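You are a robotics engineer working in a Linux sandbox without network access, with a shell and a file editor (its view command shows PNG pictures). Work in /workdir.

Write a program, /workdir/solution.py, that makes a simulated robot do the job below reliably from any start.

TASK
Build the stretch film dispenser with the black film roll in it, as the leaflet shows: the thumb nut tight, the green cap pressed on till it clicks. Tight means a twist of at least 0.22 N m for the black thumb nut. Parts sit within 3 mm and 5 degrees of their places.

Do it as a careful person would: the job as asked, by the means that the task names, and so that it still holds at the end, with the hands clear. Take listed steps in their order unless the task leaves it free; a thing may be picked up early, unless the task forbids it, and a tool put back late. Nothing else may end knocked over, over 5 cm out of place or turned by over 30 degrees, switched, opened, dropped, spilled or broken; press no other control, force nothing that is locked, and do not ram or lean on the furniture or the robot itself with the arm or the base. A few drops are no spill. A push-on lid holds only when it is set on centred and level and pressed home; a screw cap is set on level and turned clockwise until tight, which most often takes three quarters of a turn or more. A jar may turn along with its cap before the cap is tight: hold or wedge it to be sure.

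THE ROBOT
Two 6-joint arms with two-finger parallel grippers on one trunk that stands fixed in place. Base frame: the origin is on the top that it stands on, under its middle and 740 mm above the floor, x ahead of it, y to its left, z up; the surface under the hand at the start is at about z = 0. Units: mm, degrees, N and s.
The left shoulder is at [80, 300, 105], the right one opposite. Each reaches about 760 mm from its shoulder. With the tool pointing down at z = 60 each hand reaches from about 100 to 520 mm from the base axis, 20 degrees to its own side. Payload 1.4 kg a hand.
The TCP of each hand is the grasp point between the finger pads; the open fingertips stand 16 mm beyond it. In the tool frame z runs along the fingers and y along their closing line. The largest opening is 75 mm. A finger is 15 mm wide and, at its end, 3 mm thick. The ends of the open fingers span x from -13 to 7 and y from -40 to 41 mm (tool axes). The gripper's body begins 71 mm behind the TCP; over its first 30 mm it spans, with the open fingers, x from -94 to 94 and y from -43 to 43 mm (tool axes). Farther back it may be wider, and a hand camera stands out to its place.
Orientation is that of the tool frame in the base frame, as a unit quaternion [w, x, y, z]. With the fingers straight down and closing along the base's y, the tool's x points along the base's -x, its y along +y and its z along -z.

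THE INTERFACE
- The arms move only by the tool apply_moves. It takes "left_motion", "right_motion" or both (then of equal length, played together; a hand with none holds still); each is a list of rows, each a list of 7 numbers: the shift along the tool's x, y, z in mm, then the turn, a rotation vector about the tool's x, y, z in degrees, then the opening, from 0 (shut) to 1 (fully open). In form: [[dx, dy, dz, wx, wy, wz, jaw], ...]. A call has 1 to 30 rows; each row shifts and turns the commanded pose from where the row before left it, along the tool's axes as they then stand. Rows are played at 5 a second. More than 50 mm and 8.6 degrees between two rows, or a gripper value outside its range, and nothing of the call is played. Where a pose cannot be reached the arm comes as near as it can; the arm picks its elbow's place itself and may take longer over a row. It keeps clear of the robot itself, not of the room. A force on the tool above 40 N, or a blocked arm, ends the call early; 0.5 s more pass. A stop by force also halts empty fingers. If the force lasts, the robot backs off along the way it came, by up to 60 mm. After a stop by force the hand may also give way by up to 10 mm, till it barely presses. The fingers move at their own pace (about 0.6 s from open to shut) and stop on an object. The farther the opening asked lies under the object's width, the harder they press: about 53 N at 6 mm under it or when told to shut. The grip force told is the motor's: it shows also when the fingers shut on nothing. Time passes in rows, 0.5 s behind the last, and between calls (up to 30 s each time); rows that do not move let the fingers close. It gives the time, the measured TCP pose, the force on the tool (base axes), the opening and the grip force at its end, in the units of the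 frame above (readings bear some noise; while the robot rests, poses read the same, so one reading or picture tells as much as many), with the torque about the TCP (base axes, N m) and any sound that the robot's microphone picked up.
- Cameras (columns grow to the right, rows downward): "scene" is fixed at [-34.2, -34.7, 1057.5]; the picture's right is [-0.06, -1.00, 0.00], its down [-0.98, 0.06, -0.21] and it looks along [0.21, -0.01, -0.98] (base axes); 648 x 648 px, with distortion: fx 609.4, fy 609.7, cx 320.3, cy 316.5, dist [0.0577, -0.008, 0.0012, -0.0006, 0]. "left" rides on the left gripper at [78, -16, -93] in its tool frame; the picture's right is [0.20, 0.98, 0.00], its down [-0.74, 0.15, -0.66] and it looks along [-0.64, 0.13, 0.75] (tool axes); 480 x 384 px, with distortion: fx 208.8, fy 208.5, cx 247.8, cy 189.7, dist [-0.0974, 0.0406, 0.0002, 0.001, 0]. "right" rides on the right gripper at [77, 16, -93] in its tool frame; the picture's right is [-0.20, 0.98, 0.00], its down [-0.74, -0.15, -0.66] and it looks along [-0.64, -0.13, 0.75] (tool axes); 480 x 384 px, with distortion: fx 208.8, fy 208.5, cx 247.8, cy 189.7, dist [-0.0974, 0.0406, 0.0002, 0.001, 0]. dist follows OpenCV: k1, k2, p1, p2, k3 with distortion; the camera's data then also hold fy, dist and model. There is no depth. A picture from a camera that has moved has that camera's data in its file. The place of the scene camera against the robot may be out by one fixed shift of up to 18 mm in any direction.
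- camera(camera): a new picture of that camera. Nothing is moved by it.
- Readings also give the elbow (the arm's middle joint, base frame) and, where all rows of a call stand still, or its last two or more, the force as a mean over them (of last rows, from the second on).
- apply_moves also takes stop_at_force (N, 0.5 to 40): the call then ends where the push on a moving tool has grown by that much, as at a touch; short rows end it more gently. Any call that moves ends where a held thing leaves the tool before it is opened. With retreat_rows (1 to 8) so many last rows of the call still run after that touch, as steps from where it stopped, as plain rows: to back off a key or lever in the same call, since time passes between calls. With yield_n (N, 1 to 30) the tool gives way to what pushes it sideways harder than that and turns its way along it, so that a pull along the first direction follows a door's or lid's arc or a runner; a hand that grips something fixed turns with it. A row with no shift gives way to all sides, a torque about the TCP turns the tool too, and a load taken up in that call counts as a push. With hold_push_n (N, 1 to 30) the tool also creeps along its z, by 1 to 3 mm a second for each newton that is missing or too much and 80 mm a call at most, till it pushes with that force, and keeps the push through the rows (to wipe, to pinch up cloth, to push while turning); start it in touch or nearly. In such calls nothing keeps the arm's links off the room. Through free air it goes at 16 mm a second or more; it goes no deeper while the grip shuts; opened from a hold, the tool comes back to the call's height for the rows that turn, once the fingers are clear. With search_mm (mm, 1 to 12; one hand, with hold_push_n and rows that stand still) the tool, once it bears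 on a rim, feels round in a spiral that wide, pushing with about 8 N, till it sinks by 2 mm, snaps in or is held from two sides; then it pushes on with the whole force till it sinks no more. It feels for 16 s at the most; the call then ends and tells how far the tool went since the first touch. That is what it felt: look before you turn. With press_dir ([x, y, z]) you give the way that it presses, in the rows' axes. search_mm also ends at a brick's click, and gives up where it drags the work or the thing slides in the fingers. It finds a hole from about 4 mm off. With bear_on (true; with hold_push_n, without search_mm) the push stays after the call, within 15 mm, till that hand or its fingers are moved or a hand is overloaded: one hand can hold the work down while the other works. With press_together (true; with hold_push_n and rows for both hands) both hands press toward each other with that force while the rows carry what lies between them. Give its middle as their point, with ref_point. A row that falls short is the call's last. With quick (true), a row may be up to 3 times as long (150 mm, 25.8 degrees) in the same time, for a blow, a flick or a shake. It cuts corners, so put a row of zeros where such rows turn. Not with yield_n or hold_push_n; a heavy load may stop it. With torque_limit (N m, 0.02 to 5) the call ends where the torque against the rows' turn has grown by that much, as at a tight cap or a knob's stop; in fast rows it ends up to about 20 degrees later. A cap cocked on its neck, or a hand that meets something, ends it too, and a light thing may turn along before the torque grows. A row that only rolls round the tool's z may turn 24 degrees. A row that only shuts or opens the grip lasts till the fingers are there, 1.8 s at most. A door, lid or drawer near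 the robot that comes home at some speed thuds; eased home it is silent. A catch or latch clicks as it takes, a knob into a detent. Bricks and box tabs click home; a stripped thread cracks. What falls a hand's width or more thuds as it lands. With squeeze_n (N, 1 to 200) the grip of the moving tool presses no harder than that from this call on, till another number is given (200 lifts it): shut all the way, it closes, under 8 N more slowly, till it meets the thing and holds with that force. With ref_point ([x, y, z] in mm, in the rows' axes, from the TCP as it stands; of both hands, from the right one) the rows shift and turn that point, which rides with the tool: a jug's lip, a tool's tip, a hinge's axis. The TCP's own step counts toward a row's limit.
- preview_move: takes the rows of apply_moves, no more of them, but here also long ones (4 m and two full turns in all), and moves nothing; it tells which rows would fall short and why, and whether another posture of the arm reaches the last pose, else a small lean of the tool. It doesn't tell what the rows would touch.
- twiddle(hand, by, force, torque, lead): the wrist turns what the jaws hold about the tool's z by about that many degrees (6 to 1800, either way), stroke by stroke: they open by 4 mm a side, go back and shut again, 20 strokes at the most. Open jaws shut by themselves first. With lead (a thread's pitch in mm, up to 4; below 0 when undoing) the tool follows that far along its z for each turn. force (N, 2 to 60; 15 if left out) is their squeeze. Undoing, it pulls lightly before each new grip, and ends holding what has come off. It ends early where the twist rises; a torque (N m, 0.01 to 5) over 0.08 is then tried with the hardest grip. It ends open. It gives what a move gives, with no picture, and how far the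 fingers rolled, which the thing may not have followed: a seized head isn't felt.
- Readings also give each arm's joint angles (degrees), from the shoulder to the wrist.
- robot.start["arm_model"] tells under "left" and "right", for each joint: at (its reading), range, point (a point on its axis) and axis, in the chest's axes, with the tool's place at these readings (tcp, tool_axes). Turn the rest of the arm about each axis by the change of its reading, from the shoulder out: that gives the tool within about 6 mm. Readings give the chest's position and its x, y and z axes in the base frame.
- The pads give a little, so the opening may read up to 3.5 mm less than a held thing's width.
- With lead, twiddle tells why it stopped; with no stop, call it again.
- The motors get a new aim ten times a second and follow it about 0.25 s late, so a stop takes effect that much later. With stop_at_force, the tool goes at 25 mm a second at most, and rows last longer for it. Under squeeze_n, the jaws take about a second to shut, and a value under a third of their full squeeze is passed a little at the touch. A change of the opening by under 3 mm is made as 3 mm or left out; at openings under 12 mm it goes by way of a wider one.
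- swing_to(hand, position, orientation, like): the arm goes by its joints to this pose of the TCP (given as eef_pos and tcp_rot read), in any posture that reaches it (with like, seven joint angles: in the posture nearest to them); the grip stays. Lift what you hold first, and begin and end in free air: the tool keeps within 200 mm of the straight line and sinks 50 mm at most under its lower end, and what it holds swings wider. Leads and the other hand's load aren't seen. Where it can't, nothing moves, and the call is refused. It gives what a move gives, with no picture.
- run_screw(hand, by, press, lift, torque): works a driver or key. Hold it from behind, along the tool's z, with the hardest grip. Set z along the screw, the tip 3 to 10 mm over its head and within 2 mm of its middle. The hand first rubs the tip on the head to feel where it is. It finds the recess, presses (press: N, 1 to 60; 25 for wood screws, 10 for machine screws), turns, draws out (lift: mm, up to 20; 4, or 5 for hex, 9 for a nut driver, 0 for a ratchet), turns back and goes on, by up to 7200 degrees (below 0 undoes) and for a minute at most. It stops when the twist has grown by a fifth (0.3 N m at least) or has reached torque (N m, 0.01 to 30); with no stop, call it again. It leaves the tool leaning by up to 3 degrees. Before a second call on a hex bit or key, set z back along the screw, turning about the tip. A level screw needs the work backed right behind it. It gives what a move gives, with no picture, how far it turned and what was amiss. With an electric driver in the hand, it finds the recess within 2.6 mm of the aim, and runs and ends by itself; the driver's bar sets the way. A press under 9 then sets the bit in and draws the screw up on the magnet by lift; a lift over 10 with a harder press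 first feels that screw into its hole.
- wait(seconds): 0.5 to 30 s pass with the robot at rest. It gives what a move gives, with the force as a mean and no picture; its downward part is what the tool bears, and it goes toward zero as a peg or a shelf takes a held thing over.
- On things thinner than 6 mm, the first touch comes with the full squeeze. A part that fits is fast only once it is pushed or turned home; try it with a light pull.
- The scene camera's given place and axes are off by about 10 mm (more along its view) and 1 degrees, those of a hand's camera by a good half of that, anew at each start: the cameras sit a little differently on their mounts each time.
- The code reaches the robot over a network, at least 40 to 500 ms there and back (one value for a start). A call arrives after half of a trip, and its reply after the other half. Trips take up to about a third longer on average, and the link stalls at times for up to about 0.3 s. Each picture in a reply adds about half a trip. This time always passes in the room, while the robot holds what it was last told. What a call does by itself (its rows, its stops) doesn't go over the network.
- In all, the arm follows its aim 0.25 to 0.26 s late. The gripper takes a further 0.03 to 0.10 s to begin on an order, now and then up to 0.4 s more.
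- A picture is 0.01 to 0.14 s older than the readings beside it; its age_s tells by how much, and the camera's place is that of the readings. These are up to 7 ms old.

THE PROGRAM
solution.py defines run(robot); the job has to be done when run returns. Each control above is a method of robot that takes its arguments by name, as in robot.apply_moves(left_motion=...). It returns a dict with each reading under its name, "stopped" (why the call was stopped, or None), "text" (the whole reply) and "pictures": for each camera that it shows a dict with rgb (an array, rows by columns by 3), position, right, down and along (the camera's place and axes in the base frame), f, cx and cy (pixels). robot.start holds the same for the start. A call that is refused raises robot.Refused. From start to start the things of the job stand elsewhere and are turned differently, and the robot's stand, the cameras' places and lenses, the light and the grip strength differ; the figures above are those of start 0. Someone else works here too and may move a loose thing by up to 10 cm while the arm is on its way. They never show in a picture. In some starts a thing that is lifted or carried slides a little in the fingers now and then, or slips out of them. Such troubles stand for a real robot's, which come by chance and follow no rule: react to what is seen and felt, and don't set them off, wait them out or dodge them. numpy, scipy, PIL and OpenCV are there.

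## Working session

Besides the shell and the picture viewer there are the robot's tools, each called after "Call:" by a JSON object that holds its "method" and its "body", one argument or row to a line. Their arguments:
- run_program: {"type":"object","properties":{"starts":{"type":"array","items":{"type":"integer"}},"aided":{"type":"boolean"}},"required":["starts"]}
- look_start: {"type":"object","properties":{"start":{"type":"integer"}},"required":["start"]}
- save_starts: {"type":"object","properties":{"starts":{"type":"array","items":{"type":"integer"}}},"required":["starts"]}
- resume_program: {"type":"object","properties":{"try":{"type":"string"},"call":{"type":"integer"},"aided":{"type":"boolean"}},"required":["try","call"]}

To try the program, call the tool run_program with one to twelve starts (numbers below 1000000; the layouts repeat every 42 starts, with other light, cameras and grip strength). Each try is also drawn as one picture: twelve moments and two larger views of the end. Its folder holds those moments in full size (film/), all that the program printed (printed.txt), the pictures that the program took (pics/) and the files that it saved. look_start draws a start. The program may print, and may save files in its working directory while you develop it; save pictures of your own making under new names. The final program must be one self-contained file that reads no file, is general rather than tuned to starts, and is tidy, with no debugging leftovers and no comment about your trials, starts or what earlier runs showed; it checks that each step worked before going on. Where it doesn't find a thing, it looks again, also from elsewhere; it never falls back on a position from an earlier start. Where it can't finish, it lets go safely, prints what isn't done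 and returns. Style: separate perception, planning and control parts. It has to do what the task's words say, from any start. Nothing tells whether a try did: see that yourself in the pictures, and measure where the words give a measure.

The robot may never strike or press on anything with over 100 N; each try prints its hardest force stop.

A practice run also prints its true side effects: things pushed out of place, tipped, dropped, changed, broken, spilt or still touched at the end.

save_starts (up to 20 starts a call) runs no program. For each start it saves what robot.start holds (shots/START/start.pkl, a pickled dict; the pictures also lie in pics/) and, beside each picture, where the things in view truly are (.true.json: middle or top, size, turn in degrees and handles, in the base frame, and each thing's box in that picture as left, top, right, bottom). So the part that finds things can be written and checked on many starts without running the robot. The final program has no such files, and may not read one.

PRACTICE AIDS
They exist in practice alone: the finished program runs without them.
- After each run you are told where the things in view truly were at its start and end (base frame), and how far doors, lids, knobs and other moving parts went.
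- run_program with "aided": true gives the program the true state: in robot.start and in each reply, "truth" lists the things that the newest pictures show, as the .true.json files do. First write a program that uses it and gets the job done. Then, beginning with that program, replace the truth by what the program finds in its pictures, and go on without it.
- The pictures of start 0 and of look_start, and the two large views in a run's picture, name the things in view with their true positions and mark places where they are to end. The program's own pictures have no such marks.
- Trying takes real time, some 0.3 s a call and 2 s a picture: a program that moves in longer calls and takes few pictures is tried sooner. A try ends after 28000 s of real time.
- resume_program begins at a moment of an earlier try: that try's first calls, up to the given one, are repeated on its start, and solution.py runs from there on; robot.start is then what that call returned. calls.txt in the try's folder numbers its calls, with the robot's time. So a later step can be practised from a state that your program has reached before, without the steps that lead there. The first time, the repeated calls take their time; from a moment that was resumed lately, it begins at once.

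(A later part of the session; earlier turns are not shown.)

```bash
cd /workdir && cat src/s2_vision.py
```

```text
from s1_models import *  # BUILD: drop

# ======================================================================================
# Perception: pictures and the fitting of bodies to them
# ======================================================================================


# What is read of one arm: the tool's pose, the joint angles and the opening.
Stance = namedtuple("Stance", "frame joints gap")


def grown(mask, border):
    return cv2.dilate(mask, cv2.getStructuringElement(cv2.MORPH_ELLIPSE, (2 * border + 1,) * 2))


class View:
    """One picture, its lens, and the camera's pose as told. Points are in the camera's frame."""

    def __init__(self, name, picture, stance):
        self.name, self.stance = name, stance
        self.rgb = np.asarray(picture["rgb"], np.float32)
        self.size = np.array(self.rgb.shape[1::-1])
        self.focal = np.array([picture["f"], picture.get("fy", picture["f"])], float)
        self.centre = np.array([picture["cx"], picture["cy"]], float)
        self.distortion = np.array(picture.get("dist", np.zeros(5)), float)
        axes = np.column_stack([picture["right"], picture["down"], picture["along"]])
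        self.told = pose(picture["position"], Rotation.from_matrix(axes).as_matrix())
        self.covered = np.zeros(self.rgb.shape[:2], np.uint8)
        self.mat, self.painted = None, {}

    @property
    def open_handed(self):
        return self.name in self.stance and self.stance[self.name].gap > 70

    def project(self, points):
        depth = np.maximum(points[..., 2], 1e-3)
        x, y = np.clip(points[..., 0] / depth, -2, 2), np.clip(points[..., 1] / depth, -2, 2)
        k1, k2, p1, p2, k3 = self.distortion
        r2 = x * x + y * y
        gain = 1 + r2 * (k1 + r2 * (k2 + r2 * k3))
        bent = np.stack([x * gain + 2 * p1 * x * y + p2 * (r2 + 2 * x * x),
                         y * gain + 2 * p2 * x * y + p1 * (r2 + 2 * y * y)], axis=-1)
        return bent * self.focal + self.centre

    def shows(self, pixels, border=3, covered=True):
        """Which pixels lie in the picture and not behind the robot."""
        inside = ((pixels >= border) & (pixels <= self.size - 1 - border)).all(-1)
        return inside & (self.at(self.covered, pixels) == 0) if covered else inside

    def at(self, image, pixels):
        index = np.clip(np.rint(pixels), 0, self.size - 1).astype(int)
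        return image[index[..., 1], index[..., 0]]

    def silhouette(self, hulls=(), spheres=(), border=0):
        """A mask of convex hulls of points and of spheres, grown by some pixels."""
        mask = np.zeros_like(self.covered)
        for hull in hulls:
            points = np.linspace(hull[:, None], hull[None], 4).reshape(-1, 3)
            points = points[points[:, 2] > 5]
            if len(points):
                cv2.fillConvexPoly(mask, cv2.convexHull(np.rint(self.project(points)).astype(np.int32)), 1)
        for *centre, radius in spheres:
            if centre[2] > radius + 50:
                pixel = self.project(np.array(centre)).astype(int).tolist()
                cv2.circle(mask, pixel, int(radius / centre[2] * self.focal[0]), 1, -1)
        return grown(mask, border)

    @cached_property
    def tones(self):
        red, green, blue = np.moveaxis(np.log(cv2.GaussianBlur(self.rgb, (0, 0), 0.7) + 8), -1, 0)
        return np.dstack([red - green, blue - green, green])

    def likeness(self, colour):
        """For each pixel, from 0 to 1, how well it has a colour."""
        if colour not in self.painted:
            tones, softness = self.tones - self.mat, np.float32([0.06, 0.06, 0.2])
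            inside = [np.minimum(tones - window[:, 0], window[:, 1] - tones) / softness for window in np.float32(colour)]
            self.painted[colour] = np.clip(np.min(inside, axis=-1).max(0) + 0.5, 0, 1)
        return self.painted[colour]

    def sketch(self):
        """A copy that shows nothing but where the colours of the board and of the base are."""
        sketch = copy(self)
        sketch.rgb = 40 + 120 * np.dstack([self.likeness(TAN), 0 * self.covered, self.likeness(BLUE)])
        return sketch

    def outline(self, frame, edges):
        """Pixels of a body's edge samples and their normals toward the inside."""
        points = carry(frame, edges.points)
        pixels = self.project(points)
        along = unit(self.project(points + 0.1 * edges.along @ frame[:3, :3].T) - pixels)
        normals = along[..., ::-1] * (1, -1)
        inward = self.project(points + 0.1 * edges.inward @ frame[:3, :3].T) - pixels
        return pixels, normals * np.where((inward * normals).sum(-1) < 0, -1, 1)[..., None]

    def strengths(self, pixels, normals, tints, reach):
        """Offsets along the normals, and how much of an edge of the wanted tint lies at each."""
        offsets = np.arange(-reach - 1, reach + 1.01, 0.5)
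        total = 0
        for aside in (-1.5, -0.5, 0.5, 1.5):
            places = (pixels + aside * normals[:, ::-1] * (1, -1))[:, None] + offsets[:, None] * normals[:, None]
            places = places.astype(np.float32)
            total = total + cv2.remap(self.rgb, places[..., 0], places[..., 1], cv2.INTER_CUBIC,
                                      borderMode=cv2.BORDER_REPLICATE) / 4
        slope = (total[:, 4:] - total[:, :-4] + total[:, 3:-1] - total[:, 1:-3]) / 3
        slope /= 2 * np.sqrt(np.maximum(total.mean(1, keepdims=True), 0) + 10)
        tinted = np.maximum((slope * tints[:, None]).sum(2), 0)
        return offsets[2:-2], np.where(tints.any(1)[:, None], tinted, np.linalg.norm(slope, axis=2))

    def agreement(self, pixels, normals, edges, shifts):
        """How well edge samples meet the picture's edges when they are all shifted alike, for many shifts."""
        smooth = cv2.GaussianBlur(np.sqrt(self.rgb + 10), (0, 0), 1.3)
        slopes = np.stack([cv2.Sobel(smooth, -1, 1, 0), cv2.Sobel(smooth, -1, 0, 1)], axis=-1) / 8
        total = np.zeros(shifts.shape[:-1])
        for pixel, normal, tint, weight in zip(pixels, normals, edges.tint, edges.weight):
            across = self.at(slopes, pixel + shifts) @ normal
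            total += weight * np.clip(across @ tint if tint.any() else np.linalg.norm(across, axis=-1), -0.2, 0.6)
        return total

    def nearest_edges(self, pixels, normals, tints, spread):
        """For each sample, the offset and the strength of the likeliest edge within about spread pixels."""
        offsets, strength = self.strengths(pixels, normals, tints, int(2 * spread + 2))
        left, middle, right = strength[:, :-2], strength[:, 1:-1], strength[:, 2:]
        peaks = middle * ((middle >= left) & (middle >= right))
        best = (np.sqrt(peaks) * np.exp(-0.5 * (offsets[1:-1] / (1.8 * spread)) ** 2)).argmax(1)
        left, middle, right, peak = (a[np.arange(len(best)), best] for a in (left, middle, right, peaks))
        refined = np.clip(0.25 * (right - left) / np.maximum(2 * middle - left - right, 1e-6), -0.5, 0.5)
        return offsets[1:-1][best] + refined, peak


# The fitted values, their covariance and how well they explain the picture;
# per body, the number of samples that met an edge, and of all its visible samples.
Fit = namedtuple("Fit", "values covariance merit met count")


class Scene:
    """Bodies to be laid on the edges of one picture.

    place(values) gives the poses of the bodies, then of the blockers, in the camera's frame.
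    mean and covariance are what is known of the values beforehand.
    """

    SAMPLE_PIXELS = 5.0
    EDGE_NOISE = 0.55
    FAINT_EDGE = 0.45

    def __init__(self, view, bodies, blockers, place, mean, covariance):
        self.view, self.bodies, self.blockers, self.place = view, bodies, blockers, place
        self.mean, self.covariance = mean, covariance
        self.prior = np.linalg.inv(covariance)

    def visible(self, frames, number):
        """The edge samples of one body that nothing hides, and their pixels and normals."""
        view, body, frame = self.view, self.bodies[number], frames[number]
        eye = inverse(frame)[:3, 3]
        edges = body.edges(eye, self.SAMPLE_PIXELS * np.linalg.norm(eye) / view.focal[0])
        pixels, normals = view.outline(frame, edges)
        points = carry(frame, edges.points)
        keep = view.shows(pixels, covered=not isinstance(body, Fingers)) & (points[:, 2] > 20)
        for other, (blocker, place) in enumerate(zip(self.bodies + self.blockers, frames)):
            if other != number:
                local = inverse(place)
                margin = 1.5 * np.linalg.norm(local[:3, 3]) / view.focal[0]
                keep &= ~blocker.hides(local[:3, 3], carry(local, points), margin)
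        return Edges(*(column[keep] for column in edges)), pixels[keep], normals[keep]

    def samples(self, values):
        """All visible samples: their edges, pixels, normals and bodies, and how their pixels follow the values."""
        frames = self.place(values)
        edges, pixels, normals = zip(*(self.visible(frames, number) for number in range(len(self.bodies))))
        owner = np.concatenate([np.full(len(own), number) for number, own in enumerate(pixels)])
        pixels = np.concatenate(pixels)
        moved = np.array([np.concatenate([carry(frame, own.points) for frame, own in zip(self.place(nudged), edges)])
                          for nudged in values + 0.01 * np.eye(len(values))])
        slopes = 100 * (self.view.project(moved) - pixels).transpose(1, 2, 0)
        return joined(edges), pixels, np.concatenate(normals), owner, slopes

    def refine(self, values, spreads=(2.5, 1.5, 1.0, 0.8)):
        """Moves the values till the samples lie on the nearest edges."""
        information, merit, met, count = self.prior, 0.0, np.zeros(len(self.bodies)), np.zeros(len(self.bodies))
        for spread in spreads:
            edges, pixels, normals, owner, slopes = self.samples(values)
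            if len(pixels) == 0:
                break
            offsets, strength = self.view.nearest_edges(pixels, normals, edges.tint, spread)
            jacobian = (slopes * normals[:, :, None]).sum(1)
            trust = edges.weight * np.minimum(strength / self.FAINT_EDGE, 1) ** 2
            step = np.zeros(len(values))
            for scale in (2.0, 1.2, 0.8, 0.6, 0.5):
                weight = trust / (1 + ((offsets - jacobian @ step) / (scale * spread)) ** 2) / self.EDGE_NOISE ** 2
                information = self.prior + jacobian.T @ (jacobian * weight[:, None])
                step = np.linalg.solve(information, jacobian.T @ (weight * offsets) + self.prior @ (self.mean - values))
            values = values + step
            misses = np.abs(offsets - jacobian @ step)
            met = np.bincount(owner, edges.weight * (misses < 0.8) * (strength > self.FAINT_EDGE / 2), len(self.bodies))
            count = np.bincount(owner, edges.weight, len(self.bodies))
            surprise = (values - self.mean) @ self.prior @ (values - self.mean)
            merit = (trust * np.exp(-2 * misses ** 2) - 0.3 * edges.weight).sum() - 0.3 * surprise
        return Fit(values, np.linalg.inv(information), merit, met, count)

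    def search(self, leading, spreads=(4.0, 2.5, 1.5, 1.0, 0.8), tries=3):
        """Slides the outline of the leading bodies, or of all, over the picture and refines from the best places."""
        edges, pixels, normals, owner, slopes = self.samples(self.mean)
        slid = owner < (leading or len(self.bodies))
        edges, pixels, normals, slopes = Edges(*(column[slid] for column in edges)), pixels[slid], normals[slid], slopes[slid]
        if len(pixels) < 6:
            return self.refine(self.mean)
        middle = slopes.mean(0)
        doubt = middle @ self.covariance @ middle.T
        reach = np.clip(3 * np.sqrt(np.diag(doubt)), 3, 70).astype(int)
        shifts = np.mgrid[-reach[0]:reach[0] + 1:1.5, -reach[1]:reach[1] + 1:1.5].transpose(1, 2, 0)
        agreement = self.view.agreement(pixels, normals, edges, shifts)
        peaks = np.argwhere(agreement == ndimage.maximum_filter(agreement, 5))
        peaks = sorted(map(tuple, peaks), key=lambda peak: -agreement[peak])[:tries]
        starts = [self.mean + self.covariance @ middle.T @ np.linalg.solve(doubt, shifts[peak]) for peak in peaks]
        return max((self.refine(start, spreads) for start in starts), key=lambda fit: fit.merit)
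```

```bash
cd /workdir && cat src/s0_geometry.py
```

```text
"""Builds the stretch film dispenser with two arms.

Parts: geometry, knowledge (sizes of the kit and the hand), perception, planning, control, the job.
Poses are 4 x 4 matrices in the base frame; lengths are in mm and angles in degrees.
"""
from collections import namedtuple
from copy import copy
from dataclasses import dataclass, field, replace
from functools import cached_property, lru_cache
from itertools import product

import cv2
import numpy as np
from scipy import ndimage
from scipy.linalg import block_diag
from scipy.spatial import cKDTree
from scipy.spatial.distance import cdist
from scipy.spatial.transform import Rotation

# ======================================================================================
# Geometry
# ======================================================================================

UP = np.array([0.0, 0.0, 1.0])


def unit(v):
    v = np.asarray(v, float)
    return v / (np.linalg.norm(v, axis=-1, keepdims=True) + 1e-12)


def turn(rotvec):
    """Rotation matrix of a rotation vector."""
    return cv2.Rodrigues(np.radians(np.asarray(rotvec, float)))[0]


def rotvec(rotation):
    return Rotation.from_matrix(rotation).as_rotvec(degrees=True)


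def pose(position=(0, 0, 0), rotation=None):
    result = np.eye(4)
    result[:3, 3] = position
    if rotation is not None:
        result[:3, :3] = rotation
    return result


def twist(v):
    """Pose of a shift v[:3] and a rotation vector v[3:]."""
    return pose(v[:3], turn(v[3:]))


def untwist(frame):
    return np.r_[frame[:3, 3], rotvec(frame[:3, :3])]


def inverse(frame):
    return pose(-frame[:3, :3].T @ frame[:3, 3], frame[:3, :3].T)


def carry(frame, points):
    """Points given in a frame, expressed in that frame's parent."""
    return np.asarray(points, float) @ frame[:3, :3].T + frame[:3, 3]


def shifted(frame, shift):
    return pose(shift) @ frame


def raised(frame, rise):
    return shifted(frame, rise * UP)


def turned_about(frame, point, rotation):
    """The frame after a rotation vector is applied about a point, both in the base frame."""
    matrix = turn(rotation)
    return pose(point - matrix @ point, matrix) @ frame


def between(start, goal, share):
    rotation = turn(share * rotvec(goal[:3, :3] @ start[:3, :3].T)) @ start[:3, :3]
    return pose(start[:3, 3] + share * (goal[:3, 3] - start[:3, 3]), rotation)


def leaning(heading, tilt):
    """Tool axes with a level closing line and the fingers leaning from straight down toward a heading."""
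    return turn([0, 0, heading]) @ turn([0, -tilt, 0]) @ np.diag([-1.0, 1.0, -1.0])


def bearing(v):
    return float(np.degrees(np.arctan2(v[1], v[0])))


def angle_between(a, b):
    return float(np.degrees(np.arccos(np.clip(unit(a) @ unit(b), -1, 1))))


def wrapped(angle, period=360.0):
    return (angle + period / 2) % period - period / 2


def rotation_onto(a, b):
    """Shortest rotation vector that takes direction a onto direction b."""
    return unit(np.cross(a, b)) * angle_between(a, b)


def beads(*knots):
    """Spheres (x, y, z, radius) strung along a line through such spheres."""
    strings = []
    for a, b in zip(np.array(knots, float), np.array(knots[1:], float)):
        strings.append(np.linspace(a, b, int(np.ceil(np.linalg.norm(b[:3] - a[:3]) / max(5, (a[3] + b[3]) / 2))) + 1))
    return np.concatenate(strings)


def carried_beads(frame, spheres):
    return np.c_[carry(frame, spheres[:, :3]), spheres[:, 3:]]


class Chain:
    """Kinematics of one arm: a swing, three parallel pitch joints, and two wrist joints whose axes meet."""

    JOINTS = [0, 1, 3, 4, 5, 6]
    LEAST_BEND = 20.0

    def __init__(self, start, side):
        model = start["arm_model"][side]
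        chest = np.array(start["chest position"], float)
        self.rest = np.array(model["at"], float)[self.JOINTS]
        self.limits = np.array(model["range"], float)[self.JOINTS]
        self.points = np.array(model["point"], float)[self.JOINTS] + chest
        self.axes = unit(np.array(model["axis"], float)[self.JOINTS])
        self.points[4] += self.axes[4] * ((self.points[5] - self.points[4]) @ self.axes[4])
        self.tool = pose(chest + model["tcp"], Rotation.from_matrix(np.array(model["tool_axes"]).T).as_matrix())
        self.wrist = carry(inverse(self.tool), self.points[4])
        self.foot = self.points[0] * (1, 1, 0)
        plane = (self.points - self.foot) @ turn([0, 0, bearing(self.points[4] - self.foot)])
        self.shoulder = plane[1, [0, 2]]
        self.lengths = np.linalg.norm(np.diff(plane[1:5, [0, 2]], axis=0), axis=1)
        self.signs = np.sign([self.axes[0, 2], 1, 1, 1, self.axes[4, 0], -self.axes[5, 2]])
        self.zero = self.rest - self.signs * self.bends(self.tool)

    def forward(self, joints):
        """The tool's pose, and a point and the axis of every joint."""
        rotation, shift, points, axes = np.eye(3), np.zeros(3), [], []
        for point, axis, change in zip(self.points, self.axes, joints - self.rest):
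            points.append(rotation @ point + shift)
            axes.append(rotation @ axis)
            rotation = rotation @ turn(axis * change)
            shift = points[-1] - rotation @ point
        return pose(shift, rotation) @ self.tool, np.array(points), np.array(axes)

    def bends(self, goal):
        """The angles between the links for a tool pose, with the elbow up."""
        wrist = carry(goal, self.wrist) - self.foot
        swing = bearing(wrist)
        local = turn([0, 0, -swing]) @ goal[:3, :3]
        hand = np.arctan2(local[0, 2], local[2, 2]) % (2 * np.pi)
        upper, fore, drop = self.lengths
        reach = (np.hypot(*wrist[:2]), wrist[2]) - self.shoulder - drop * np.array([np.sin(hand), np.cos(hand)])
        elbow = np.arccos(np.clip((reach @ reach - upper ** 2 - fore ** 2) / (2 * upper * fore), -1, 1))
        lift = np.arctan2(*reach) - np.arctan2(fore * np.sin(elbow), upper + fore * np.cos(elbow))
        across = np.array([-np.cos(hand), 0, np.sin(hand)]) @ local
        return np.r_[swing, np.degrees([lift, elbow, hand - lift - elbow, np.arcsin(local[1, 2]),
                                        np.arctan2(across[1], -across[0])])]

    def solve(self, goal):
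        return wrapped(self.zero + self.signs * self.bends(goal))

    def room(self, joints):
        """How far the joint that is nearest to an end of its range, or the elbow to being straight, is from it."""
        elbow = joints[2] - self.zero[2] - self.LEAST_BEND
        return float(min((joints - self.limits[:, 0]).min(), (self.limits[:, 1] - joints).min(), elbow))

    def radial(self, point):
        """The heading from the arm's foot toward a point."""
        return bearing(np.asarray(point)[:2] - self.foot[:2])

    def eased(self, frame, room=6.0):
        """The pose, drawn in as far as the elbow needs it and leaned outward as far as the wrist needs it."""
        outward, across, _ = turn(self.radial(frame[:3, 3]) * UP).T
        for _ in range(24):
            joints = self.solve(frame)
            excess = joints[3] - self.limits[3, 1] + room
            if excess > 0.2:
                frame = turned_about(frame, frame[:3, 3], -min(excess, 15) * across)
            elif joints[2] - self.zero[2] < self.LEAST_BEND + 2 * room:
                frame = shifted(frame, -8 * outward)
            else:
                break
        return frame
```

```bash
cd /workdir && cat src/s3_calibration.py
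```

```text
from s2_vision import *  # BUILD: drop

# ======================================================================================
# Perception: where the hands, the cameras and the fixtures truly are
# ======================================================================================

SIDES = ("left", "right")


@dataclass(eq=False)
class Placed:
    """A body at a pose.

    Each column of doubt is one standard deviation of that pose, as a twist in the body's own frame.
    support tells, from 0 to 1, how well the pictures bear the pose out.
    """

    body: Body
    frame: np.ndarray
    doubt: np.ndarray = field(default_factory=lambda: np.zeros((6, 0)))
    support: float = 0.0

    @property
    def position(self):
        return self.frame[:3, 3]

    @property
    def axis(self):
        return self.frame[:3, 2]

    @property
    def middle(self):
        return carry(self.frame, (0, 0, self.body.height / 2))

    @property
    def lean(self):
        return angle_between(self.axis, UP)

    def doubted(self, shifts, turns):
        """The thing with these doubts: shifts along the base's axes, and turns about them through its middle."""
        lever = -self.body.height / 2 * UP
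        columns = [np.r_[shift * axis, 0, 0, 0] for axis, shift in zip(self.frame[:3, :3], shifts) if shift]
        columns += [angle * np.r_[np.cross(np.radians(axis), lever), axis]
                    for axis, angle in zip(self.frame[:3, :3], turns) if angle]
        return replace(self, doubt=np.array(columns).T)

    def flipped(self):
        return replace(self, frame=self.frame @ twist([0, 0, self.body.height, 180, 0, 0]))

    def aside(self, places):
        """How far places on the bench lie outside the thing's outline."""
        outline = cv2.convexHull(np.float32(np.round(carry(self.frame, self.body.hull)[:, :2], 2)))[:, 0]
        return Prism(outline, -1e6, 1e6).distance(np.insert(np.asarray(places, float)[..., :2], 2, 0, axis=-1))

    def hulls(self, camera, items=None):
        """The corners of the body's solids, or of other items of it, in a camera's frame."""
        frame = inverse(camera) @ self.frame
        return [carry(frame, item.hull()) for item in (self.body.solids if items is None else items)]


class Calibration:
    """A Kalman filter over the errors of the arms and cameras and over the places of the two fixtures.

    An arm's errors are an offset of each joint, the sag of the three pitch joints and a shift of its foot.
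    """

    ARM = [1.5, 1.5, 1.5, 2.5, 2.5, 3.0] + [1.5, 0.8, 0.8] + [2.0, 2.0, 3.0]
    HAND_CAMERA = [4, 4, 7, 0.45, 0.45, 0.45]
    PRIOR = {"left arm": ARM, "right arm": ARM, "left": HAND_CAMERA, "right": HAND_CAMERA,
             "scene": [14, 14, 18, 0.9, 0.9, 0.9], BASE.name: [15, 15, 4], BOARD.name: [15, 15, 4]}
    TREMOR = [0.9, 0.9, 0.9, 0.2, 0.2, 0.2]
    SEAT_TREMOR = [0.15, 0.15, 0.3, 0.05, 0.05, 0.05]
    HAND_MASS_CENTRE = (-44, 0, -110)

    def __init__(self, chains):
        self.chains = chains
        ends = np.cumsum([len(doubts) for doubts in self.PRIOR.values()])
        self.index = {name: np.arange(end - len(doubts), end) for (name, doubts), end in zip(self.PRIOR.items(), ends)}
        self.values = np.zeros(ends[-1])
        self.covariance = np.diag(np.concatenate(list(self.PRIOR.values())) ** 2.0)
        self.fixtures = {}

    def twin(self):
        twin = copy(self)
        twin.values, twin.covariance, twin.fixtures = self.values.copy(), self.covariance.copy(), dict(self.fixtures)
        return twin

    def arm_error(self, side, joints, values=None):
        """The motion that takes the tool from where it is read to where it is."""
        errors = (self.values if values is None else values)[self.index[side + " arm"]]
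        read, points, axes = self.chains[side].forward(joints)
        arms = carry(read, self.HAND_MASS_CENTRE) - points[1:4]
        levers = (arms[:, 0] * axes[1:4, 1] - arms[:, 1] * axes[1:4, 0]) / 300
        sag = np.r_[0, errors[6:9] * levers, 0, 0]
        return shifted(self.chains[side].forward(joints + errors[:6] + sag)[0], errors[9:]) @ inverse(read)

    def tool(self, side, stance):
        return self.arm_error(side, stance[side].joints) @ stance[side].frame

    def seat(self, name, values=None):
        """How a camera sits askew on its mount."""
        return twist((self.values if values is None else values)[self.index[name]])

    def camera(self, view, values=None):
        told = view.told @ self.seat(view.name, values)
        return self.arm_error(view.name, view.stance[view.name].joints, values) @ told if view.name in SIDES else told

    def fixture(self, body, values=None):
        x, y, yaw = (self.values if values is None else values)[self.index[body.name]]
        return self.fixtures[body] @ twist([x, y, 0, 0, 0, yaw])

    def set_fixture(self, body, frame):
        """Starts a fixture's estimate afresh."""
        rows = self.index[body.name]
        self.fixtures[body] = frame
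        self.values[rows] = self.covariance[rows] = self.covariance[:, rows] = 0
        self.loosen(body, self.PRIOR[body.name])

    def loosen(self, body, doubts):
        """Allows for a fixture having been shifted and turned."""
        rows = self.index[body.name]
        self.covariance[rows, rows] += np.square(doubts)

    def cover(self, view, depth=np.inf):
        """Marks where the robot hides things in a picture. Of another hand, fingers beyond a depth hide nothing."""
        world, hulls, spheres = inverse(self.camera(view)), [], [MAST]
        for side, stance in view.stance.items():
            tool = self.tool(side, view.stance)
            fingers = [carry(world @ tool, hull) for hull in Fingers(stance.gap).hulls()]
            spheres += link_beads(self.chains[side], stance.joints)
            if side != view.name:
                fingers = [hull for hull in fingers if 60 < hull[:, 2].mean() < depth]
                spheres.append(carried_beads(tool, hand_beads(side, round(stance.gap))[1]))
            hulls += fingers
        view.covered = view.silhouette(hulls, carried_beads(world, np.concatenate(spheres) + (0, 0, 0, 6)), 3)

    def fit(self, view, things=(), blockers=(), fixtures=None, fingers=False, on_base=False):
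        """Sets up the fit of things, fixtures and fingers to one picture. on_base: the things go with the base."""
        fixtures = list(self.fixtures if fixtures is None else fixtures)
        return PictureFit(self, view, list(things), list(blockers), fixtures, fingers, on_base)

    def calibrate(self, views, blockers):
        """Learns from pictures of the fixtures, the most telling first, and tells how many it could use."""
        def plain(view):
            return (view.likeness(BLUE) + view.likeness(TAN)).sum() / view.focal[0] ** 2

        pending = sorted(views, key=lambda view: (view.name in SIDES, -plain(view)))
        for least in (0.7, 0.55):
            for view in list(pending):
                self.cover(view)
                fit = self.fit(view, blockers=blockers, fingers=view.open_handed).search_by_colour()
                share, count = fit.support(*fit.fixtures)
                if share > least and count > 30:
                    self.adopt(fit)
                    pending.remove(view)
        return len(views) - len(pending)

    def adopt(self, fitted):
        """Takes over what a fit tells about the robot and the fixtures."""
        known, count = fitted.known, len(fitted.known)
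        before = self.covariance[np.ix_(known, known)]
        gain = np.linalg.solve(before, self.covariance[known]).T
        self.values += gain @ (fitted.result.values[:count] - self.values[known])
        self.covariance -= gain @ (before - fitted.result.covariance[:count, :count]) @ gain.T


class PictureFit:
    """The fit of one picture. Its unknowns are some of the calibration's, a tremor, and the things' poses."""

    def __init__(self, calibration, view, things, blockers, fixtures, fingers, on_base):
        self.calibration, self.view, self.things, self.fixtures = calibration, view, things, fixtures
        self.blockers = blockers + [Placed(body, calibration.fixture(body))
                                    for body in calibration.fixtures if body not in fixtures]
        self.fingers = [Fingers(view.stance[view.name].gap)] if fingers else []
        self.anchor = calibration.fixture(BASE) if on_base else None
        names = [view.name] + [side + " arm" for side in SIDES if side == view.name] + [body.name for body in fixtures]
        self.known = np.concatenate([calibration.index[name] for name in names])
        ends = len(self.known) + 12 + np.cumsum([0] + [thing.doubt.shape[1] for thing in things])
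        self.own = [np.arange(first, end) for first, end in zip(ends, ends[1:])]
        doubts = np.r_[calibration.TREMOR, calibration.SEAT_TREMOR, np.ones(ends[-1] - ends[0])]
        self.mean = np.r_[calibration.values[self.known], np.zeros(len(doubts))]
        self.covariance = block_diag(calibration.covariance[np.ix_(self.known, self.known)], np.diag(doubts ** 2))
        self.result = None

    def place(self, values):
        """The poses of the things, the fixtures, the fingers and the blockers in the camera's frame."""
        calibration, view = self.calibration, self.view
        state, tremor = calibration.values.copy(), values[len(self.known):]
        state[self.known] = values[:len(self.known)]
        world = carrier = inverse(calibration.camera(view, state) @ twist(tremor[:6]))
        if self.anchor is not None:
            carrier = world @ calibration.fixture(BASE, state) @ inverse(self.anchor)
        seated = view.told @ calibration.seat(view.name, state) @ twist(tremor[6:12])
        return ([carrier @ thing.frame @ twist(thing.doubt @ values[own]) for thing, own in zip(self.things, self.own)]
                + [world @ calibration.fixture(body, state) for body in self.fixtures]
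                + [inverse(seated) @ view.stance[view.name].frame for _ in self.fingers]
                + [carrier @ thing.frame for thing in self.blockers])

    def scene(self, view):
        fitted = [thing.body for thing in self.things] + self.fixtures + self.fingers
        return Scene(view, fitted, [thing.body for thing in self.blockers], self.place, self.mean, self.covariance)

    def search(self, **options):
        self.result = self.scene(self.view).search(len(self.things) or None, **options)
        return self

    def refine(self):
        self.result = self.scene(self.view).refine(self.mean)
        return self

    def search_by_colour(self):
        """Lays the fixtures on their colours first, which works from far off, and then on their edges."""
        rough = self.scene(self.view.sketch()).search(None, spreads=(12.0, 8.0, 5.0, 3.0, 2.0), tries=2)
        self.result = self.scene(self.view).refine(rough.values, (3.0, 2.0, 1.5, 1.0, 0.8))
        return self

    def found(self):
        """The first thing as fitted: set against the base if it goes with that, else against the camera."""
        frames, own, result = self.place(self.result.values), self.own[0], self.result
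        camera = self.calibration.camera(self.view)
        if self.anchor is not None:
            camera = self.calibration.fixture(BASE) @ inverse(frames[len(self.things) + self.fixtures.index(BASE)])
        doubt = self.things[0].doubt @ np.linalg.cholesky(result.covariance[np.ix_(own, own)])
        return Placed(self.things[0].body, camera @ frames[0], doubt, result.met[0] / max(result.count[0], 8))

    def support(self, *fixtures):
        """The share and the number of some fixtures' edge samples that met an edge."""
        rows = [len(self.things) + self.fixtures.index(body) for body in fixtures]
        met = self.result.met[rows].sum()
        return met / max(self.result.count[rows].sum(), 1), met
```

```bash
cd /workdir && cat src/s4_search.py
```

```text
from s3_calibration import *  # BUILD: drop

# ======================================================================================
# Perception: finding things on the bench
# ======================================================================================


def resting(body, lean=0.0, heading=0.0, ground=0.0):
    """The pose of a body that lies on the ground with its middle over the origin and its axis leaned."""
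    rotation = turn(heading * UP) @ turn([0, lean, 0])
    middle = rotation[:, 2] * body.height / 2
    return pose((-middle[0], -middle[1], ground - (body.hull @ rotation[2]).min()), rotation)


def spun(thing):
    """The thing, and for the nut also the other ways that its corners may point."""
    return [replace(thing, frame=thing.frame @ twist([0, 0, 0, 0, 0, angle]))
            for angle in ((0, 15, 30) if thing.body is NUT else (0,))]


class Chart:
    """The bench from above: the colours of several pictures, laid on level planes."""

    CELL = 3.0
    CELLS = np.mgrid[0:660:CELL, -600:600:CELL].transpose(1, 2, 0)

    def __init__(self, calibration, views, screens=(), depth=np.inf):
        """screens are known things: what lies behind them in a picture counts as not seen."""
        self.views, self.cameras, self.open, self.planes = views, [], [], {}
        for view in views:
            calibration.cover(view, depth)
            camera = calibration.camera(view)
            hulls = [hull for thing in screens for hull in thing.hulls(camera)]
            self.cameras.append(camera)
            self.open.append(np.float32((view.covered | view.silhouette(hulls, border=5)) == 0))

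    def share(self, colour, height):
        """For each cell of a plane, the share of the pictures that show a colour there, and their weight."""
        if (colour, height) not in self.planes:
            size = self.CELLS.shape[1::-1]
            coarse = cv2.resize(self.CELLS, None, fx=0.25, fy=0.25, interpolation=cv2.INTER_AREA)
            coarse = np.dstack([coarse, np.full(coarse.shape[:2], height)])
            total = weight = 0
            for view, camera, shown in zip(self.views, self.cameras, self.open):
                points = carry(inverse(camera), coarse)
                distance = np.linalg.norm(points, axis=-1)
                worth = np.maximum(camera[2, 3] - height, 0) / distance * (points[..., 2] > 0.4 * distance)
                worth *= np.minimum(2 * view.focal[0] / distance, 1.2) ** 2
                pixels = cv2.resize(np.float32(view.project(points)), size)
                worth = cv2.resize(np.float32(worth), size) * cv2.remap(shown, pixels, None, cv2.INTER_LINEAR)
                total = total + worth * cv2.remap(view.likeness(colour), pixels, None, cv2.INTER_LINEAR)
                weight = weight + worth
            self.planes[colour, height] = total / (weight + 0.02), weight
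        return self.planes[colour, height]

    def response(self, body, frame, colour):
        """For each cell, how well a body with this pose about it explains a colour: inside it, and none around it."""
        hull = carry(frame, body.hull)
        reach = int(np.abs(hull[:, :2]).max() / self.CELL) + 6
        aside = Placed(body, frame).aside(self.CELL * np.mgrid[-reach:reach + 1, -reach:reach + 1].transpose(1, 2, 0))
        kernels = [np.float32(kernel / kernel.sum()) for kernel in (aside < 0, (aside > 3) & (aside < 13))]
        low, tall, scores = hull[:, 2].min(), np.ptp(hull[:, 2]), []
        for level in (0.6,) if tall < 40 else (0.2, 0.55, 0.85):
            share, weight = self.share(colour, 3 * round((low + level * tall) / 3))
            seen = np.minimum(weight * 10, 1)
            inside, around = (cv2.filter2D(share * seen, -1, kernel) / np.maximum(cv2.filter2D(seen, -1, kernel), 0.6)
                              for kernel in kernels)
            scores.append(inside * (1 - around))
        return np.mean(scores, axis=0)

    def match(self, thing, colour):
        """From 0 to 1, how well a thing's silhouettes match a colour in the pictures."""
        total = weight = 0
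        for view, camera, shown in zip(self.views, self.cameras, self.open):
            distance = np.linalg.norm(camera[:3, 3] - thing.middle)
            slack = int(np.ceil(5 * view.focal[0] / distance))
            inside = view.silhouette(thing.hulls(camera))
            if inside.any():
                shown = shown * (view.silhouette(thing.hulls(camera, thing.body.marks)) == 0)
                x, y, width, height = cv2.boundingRect(grown(inside, 3 * slack + 2))
                window = np.s_[y:y + height, x:x + width]
                inside, seen, likeness = inside[window], shown[window], (view.likeness(colour) * shown)[window]
                means = []
                for kernel in map(np.float32, (inside, grown(inside, 2 * slack + 1) - grown(inside, 1))):
                    sums = [cv2.matchTemplate(np.pad(image, slack), kernel, cv2.TM_CCORR) for image in (likeness, seen)]
                    means.append(sums[0] / np.maximum(sums[1], 5))
                worth = min(2 * view.focal[0] / distance, 1.2) ** 2 * seen[inside > 0].mean() ** 2
                total += worth * (means[0] * (1 - means[1]) ** 2).max()
                weight += worth
        return total / (weight + 0.03 * len(self.views))

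    def find(self, body, colour, rests):
        """The body at its likeliest pose, or None. rests are poses, each with a mask of the cells where it can be."""
        peaks = []
        for frame, allowed in rests:
            if allowed.any():
                response = self.response(body, frame, colour) * allowed
                for cell in np.argwhere((response > 0.12) & (response == ndimage.maximum_filter(response, 11))):
                    peaks.append((response[tuple(cell)], Placed(body, shifted(frame, (*self.CELLS[tuple(cell)], 0)))))
        things = [thing for _, thing in sorted(peaks, key=lambda peak: -peak[0])[:6]]
        things = [replace(thing, support=self.match(thing, colour)) for thing in things]
        return max(things, key=lambda thing: thing.support, default=None)

    def clutter(self, allowed):
        """Points that fill all that stands on the bench and is neither mat nor one of the screens."""
        standing, points = allowed, []
        for height in range(6, 160, 12):
            share, weight = self.share(MAT, height)
            standing = ndimage.binary_opening(standing & (share < 0.3) & (weight > 0.15), np.ones((3, 3)))
            cells = self.CELLS[::2, ::2][standing[::2, ::2]]
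            points.append(np.c_[cells, np.full(len(cells), height)])
        return np.concatenate(points)


class Bench:
    """What is known of the bench: the fixtures, the loose parts, the mounted parts and the clutter."""

    FAINT, HELD, PLAIN, SURE = 0.15, 0.4, 0.5, 0.75

    def __init__(self, calibration):
        self.calibration = calibration
        self.mats = {}
        self.loose, self.mounted = {}, {}
        self.clutter = np.empty((0, 3))
        feet = np.array([np.linalg.norm(Chart.CELLS - chain.foot[:2], axis=-1) for chain in calibration.chains.values()])
        self.off_robot = (feet.min(0) > 115) & (np.linalg.norm(Chart.CELLS, axis=-1) > 65)
        self.in_reach = self.off_robot & (feet.min(0) < 600)

    @property
    def base(self):
        return self.calibration.fixture(BASE)

    def fixtures(self):
        return [Placed(body, self.calibration.fixture(body)) for body in self.calibration.fixtures]

    def mounted_on(self, base):
        return [Placed(part.body, base @ frame) for part, frame in self.mounted.items()]

    def stack(self):
        return self.mounted_on(self.base)

    def others(self, part=None):
        return self.stack() + [thing for other, thing in self.loose.items() if other is not part]

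    def learn_mat(self, views):
        """Takes each camera's colour for the mat from what it shows most on the bench."""
        cells = Chart.CELLS[30:160:4, 80:320:4].reshape(-1, 2)
        samples = {view.name: [] for view in views}
        for view in views:
            self.calibration.cover(view)
            points = carry(inverse(self.calibration.camera(view)), np.c_[cells, np.zeros(len(cells))])
            pixels = view.project(points)
            samples[view.name].append(view.at(view.tones, pixels[view.shows(pixels) & (points[:, 2] > 0)]))
        for name, tones in samples.items():
            tones = np.concatenate(tones)
            for reach in (0.3, 0.1, 0.05):
                tones = tones[np.linalg.norm((tones - np.median(tones, axis=0))[:, :2], axis=1) < reach]
            self.mats[name] = np.median(tones, axis=0)
        for view in views:
            view.mat = self.mats[view.name]

    def find_fixture(self, body, colour, chart):
        plate = Body(body.name, body.solids[:1])
        found = chart.find(plate, colour, [(resting(plate, 0, yaw), self.in_reach) for yaw in range(-90, 90, 5)])
        if found:
            self.calibration.set_fixture(body, found.frame)
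        return found

    def find_fixtures(self, views):
        """Finds the base and the board, and calibrates the arms and the cameras on them."""
        chart = Chart(self.calibration, views)
        self.find_fixture(BOARD, TAN, chart)
        if not self.find_fixture(BASE, BLUE, chart):
            return False
        trial = self.calibration.twin()
        trial.calibrate(views, [])
        ways = [trial.fixture(BASE), trial.fixture(BASE) @ resting(BASE, 0, 180)]
        for body, frame in ((body, trial.fixture(body)) for body in trial.fixtures):
            if body is BASE:
                frame = max(ways, key=lambda way: sum(
                    trial.fit(view, [Placed(BASE, way)], self.mounted_on(way), []).refine().result.merit for view in views))
            self.calibration.set_fixture(body, frame)
        return self.calibration.calibrate(views, self.stack()) >= 2

    def grounds(self, part, allowed):
        """The heights at which a part may rest, each with the cells where that can be."""
        on = {thing.body: thing.aside(Chart.CELLS) < 0 for thing in self.fixtures()}
        board = on.get(BOARD, np.zeros_like(allowed))
        if part.colour == TAN:
            allowed = allowed & ~ndimage.binary_dilation(board, iterations=3)
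        levels = ((0, ~board & ~on[BASE]), (BOARD_TOP, board), (BASE_TOP, on[BASE] | board & part.oblong))
        return [(height, allowed & cells) for height, cells in levels]

    def spot(self, part, chart, allowed):
        """A part's rough pose by its colour, away from the other parts, or None."""
        for other in self.others(part):
            allowed = allowed & (other.aside(Chart.CELLS) > 3)
        grounds, found = self.grounds(part, allowed & self.in_reach), []
        standing = [(0, yaw) for yaw in range(0, 180, 10 if part.oblong else 180)]
        lying = [(90, yaw) for yaw in range(0, 180, 15) if part.body.height > 1.5 * part.width]
        for turns in (standing, lying):
            rests = [(resting(part.body, *angles, height), cells) for height, cells in grounds for angles in turns]
            if all(thing.support < self.PLAIN for thing in found):
                found += filter(None, [chart.find(part.body, part.colour, rests)])
        return max((thing for thing in found if thing.support > self.FAINT), key=lambda thing: thing.support, default=None)

    def find_parts(self, views):
        """Finds all parts that are not mounted, the large ones first, and then the clutter."""
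        chart = Chart(self.calibration, views, self.stack())
        self.loose = {}
        for part in sorted(PARTS, key=lambda part: -part.width * part.body.height):
            found = None if part in self.mounted else self.spot(part, chart, self.in_reach)
            if found:
                self.loose[part] = found
        self.clutter = Chart(self.calibration, views, self.fixtures() + self.others()).clutter(self.off_robot)

    def ground(self, place):
        """The height of what lies under a place."""
        tops = {BASE: BASE_TOP, BOARD: BOARD_TOP}
        return max([0.0] + [tops[thing.body] for thing in self.fixtures() if thing.aside(place) < 0])

    def fitted(self, chart, part, trials, **options):
        """The best of the fits to a picture that start from some poses of a part. Its support weighs edges and colour."""
        view, best = chart.views[0], (-np.inf, None, None)
        for trial in trials:
            fit = self.calibration.fit(view, [trial], self.others(part), **options).search(tries=2)
            thing = fit.found()
            thing.support = np.sqrt(thing.support * chart.match(thing, part.colour))
            best = max(best, (thing.support + 0.002 * fit.result.merit, thing, fit), key=lambda entry: entry[0])
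        return best[1:]

    def examine(self, view, part, guess, doubt):
        """A loose part's pose in a close picture, or None. It is sought at the guess first, then in all its rests."""
        chart = Chart(self.calibration, [view], self.stack())
        loose = (doubt, doubt, 0.5), (0, 0, 8)
        if guess.lean > 5:
            loose = (doubt, doubt, 1.5), (6, 6, 6)
        thing, fit = self.fitted(chart, part, [trial.doubted(*loose) for trial in spun(guess)], fixtures=[])
        if thing.support < self.SURE:
            rough = self.spot(part, chart, np.linalg.norm(Chart.CELLS - guess.middle[:2], axis=-1) < 130)
            if rough:
                other, other_fit = self.fitted(chart, part, self.rests(part, rough), fixtures=[])
                if other.support > thing.support + 0.04:
                    thing, fit = other, other_fit
        if thing.support < self.PLAIN:
            return None
        if thing.support > self.SURE and thing.lean < 1:
            self.calibration.adopt(fit)
            thing = replace(fit.found(), support=thing.support)
        self.loose[part] = thing.flipped() if part.reversible and thing.lean > 90 else thing
        return self.loose[part]

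    def rests(self, part, rough):
        """Poses in which a part might rest at about a place: as seen, leaning, lying, or upside down."""
        rests = [trial.doubted((5, 5, 1), (0, 0, 8)) for trial in spun(rough)]
        rests.append(rough.doubted((5, 5, 2), (8, 8, 8)))
        shift = (*rough.middle[:2], 0)
        turns = [(180, 0), (90, 0), (90, 45), (90, 90), (90, 135)]
        turns += [(lean, heading) for lean in ((45,) if part.reversible else (35, 70, 110)) for heading in range(0, 360, 45)]
        for lean, heading in [] if part.oblong else turns:
            frame = shifted(resting(part.body, lean, heading, self.ground(shift)), shift)
            rests.append(Placed(part.body, frame).doubted((5, 5, 1.5), (12, 12, 12)))
        return rests

    def follow_base(self, view, blockers):
        """Corrects the base's place from a picture, and tells whether that shows it."""
        self.calibration.cover(view)
        for solve in (PictureFit.refine, PictureFit.search_by_colour):
            fit = solve(self.calibration.fit(view, blockers=self.stack() + blockers, on_base=True))
            share, count = fit.support(BASE)
            if share > 0.5 and count > 20:
                self.calibration.adopt(fit)
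                return True
        return False

    def measure(self, views, part, guess):
        """A part's pose against the base from several pictures in turn, or None if none of them shows it."""
        seen = []
        for view in views:
            chart = Chart(self.calibration, [view], depth=carry(inverse(self.calibration.camera(view)), guess.middle)[2])
            trials = [guess] if seen else spun(guess)
            thing, fit = self.fitted(chart, part, trials, fixtures=[BASE], on_base=True)
            before = self.base
            if thing.support > self.HELD:
                self.calibration.adopt(fit)
                guess = replace(thing, frame=self.base @ inverse(before) @ thing.frame)
                seen.append(thing.support)
        return replace(guess, support=max(seen)) if seen else None
```

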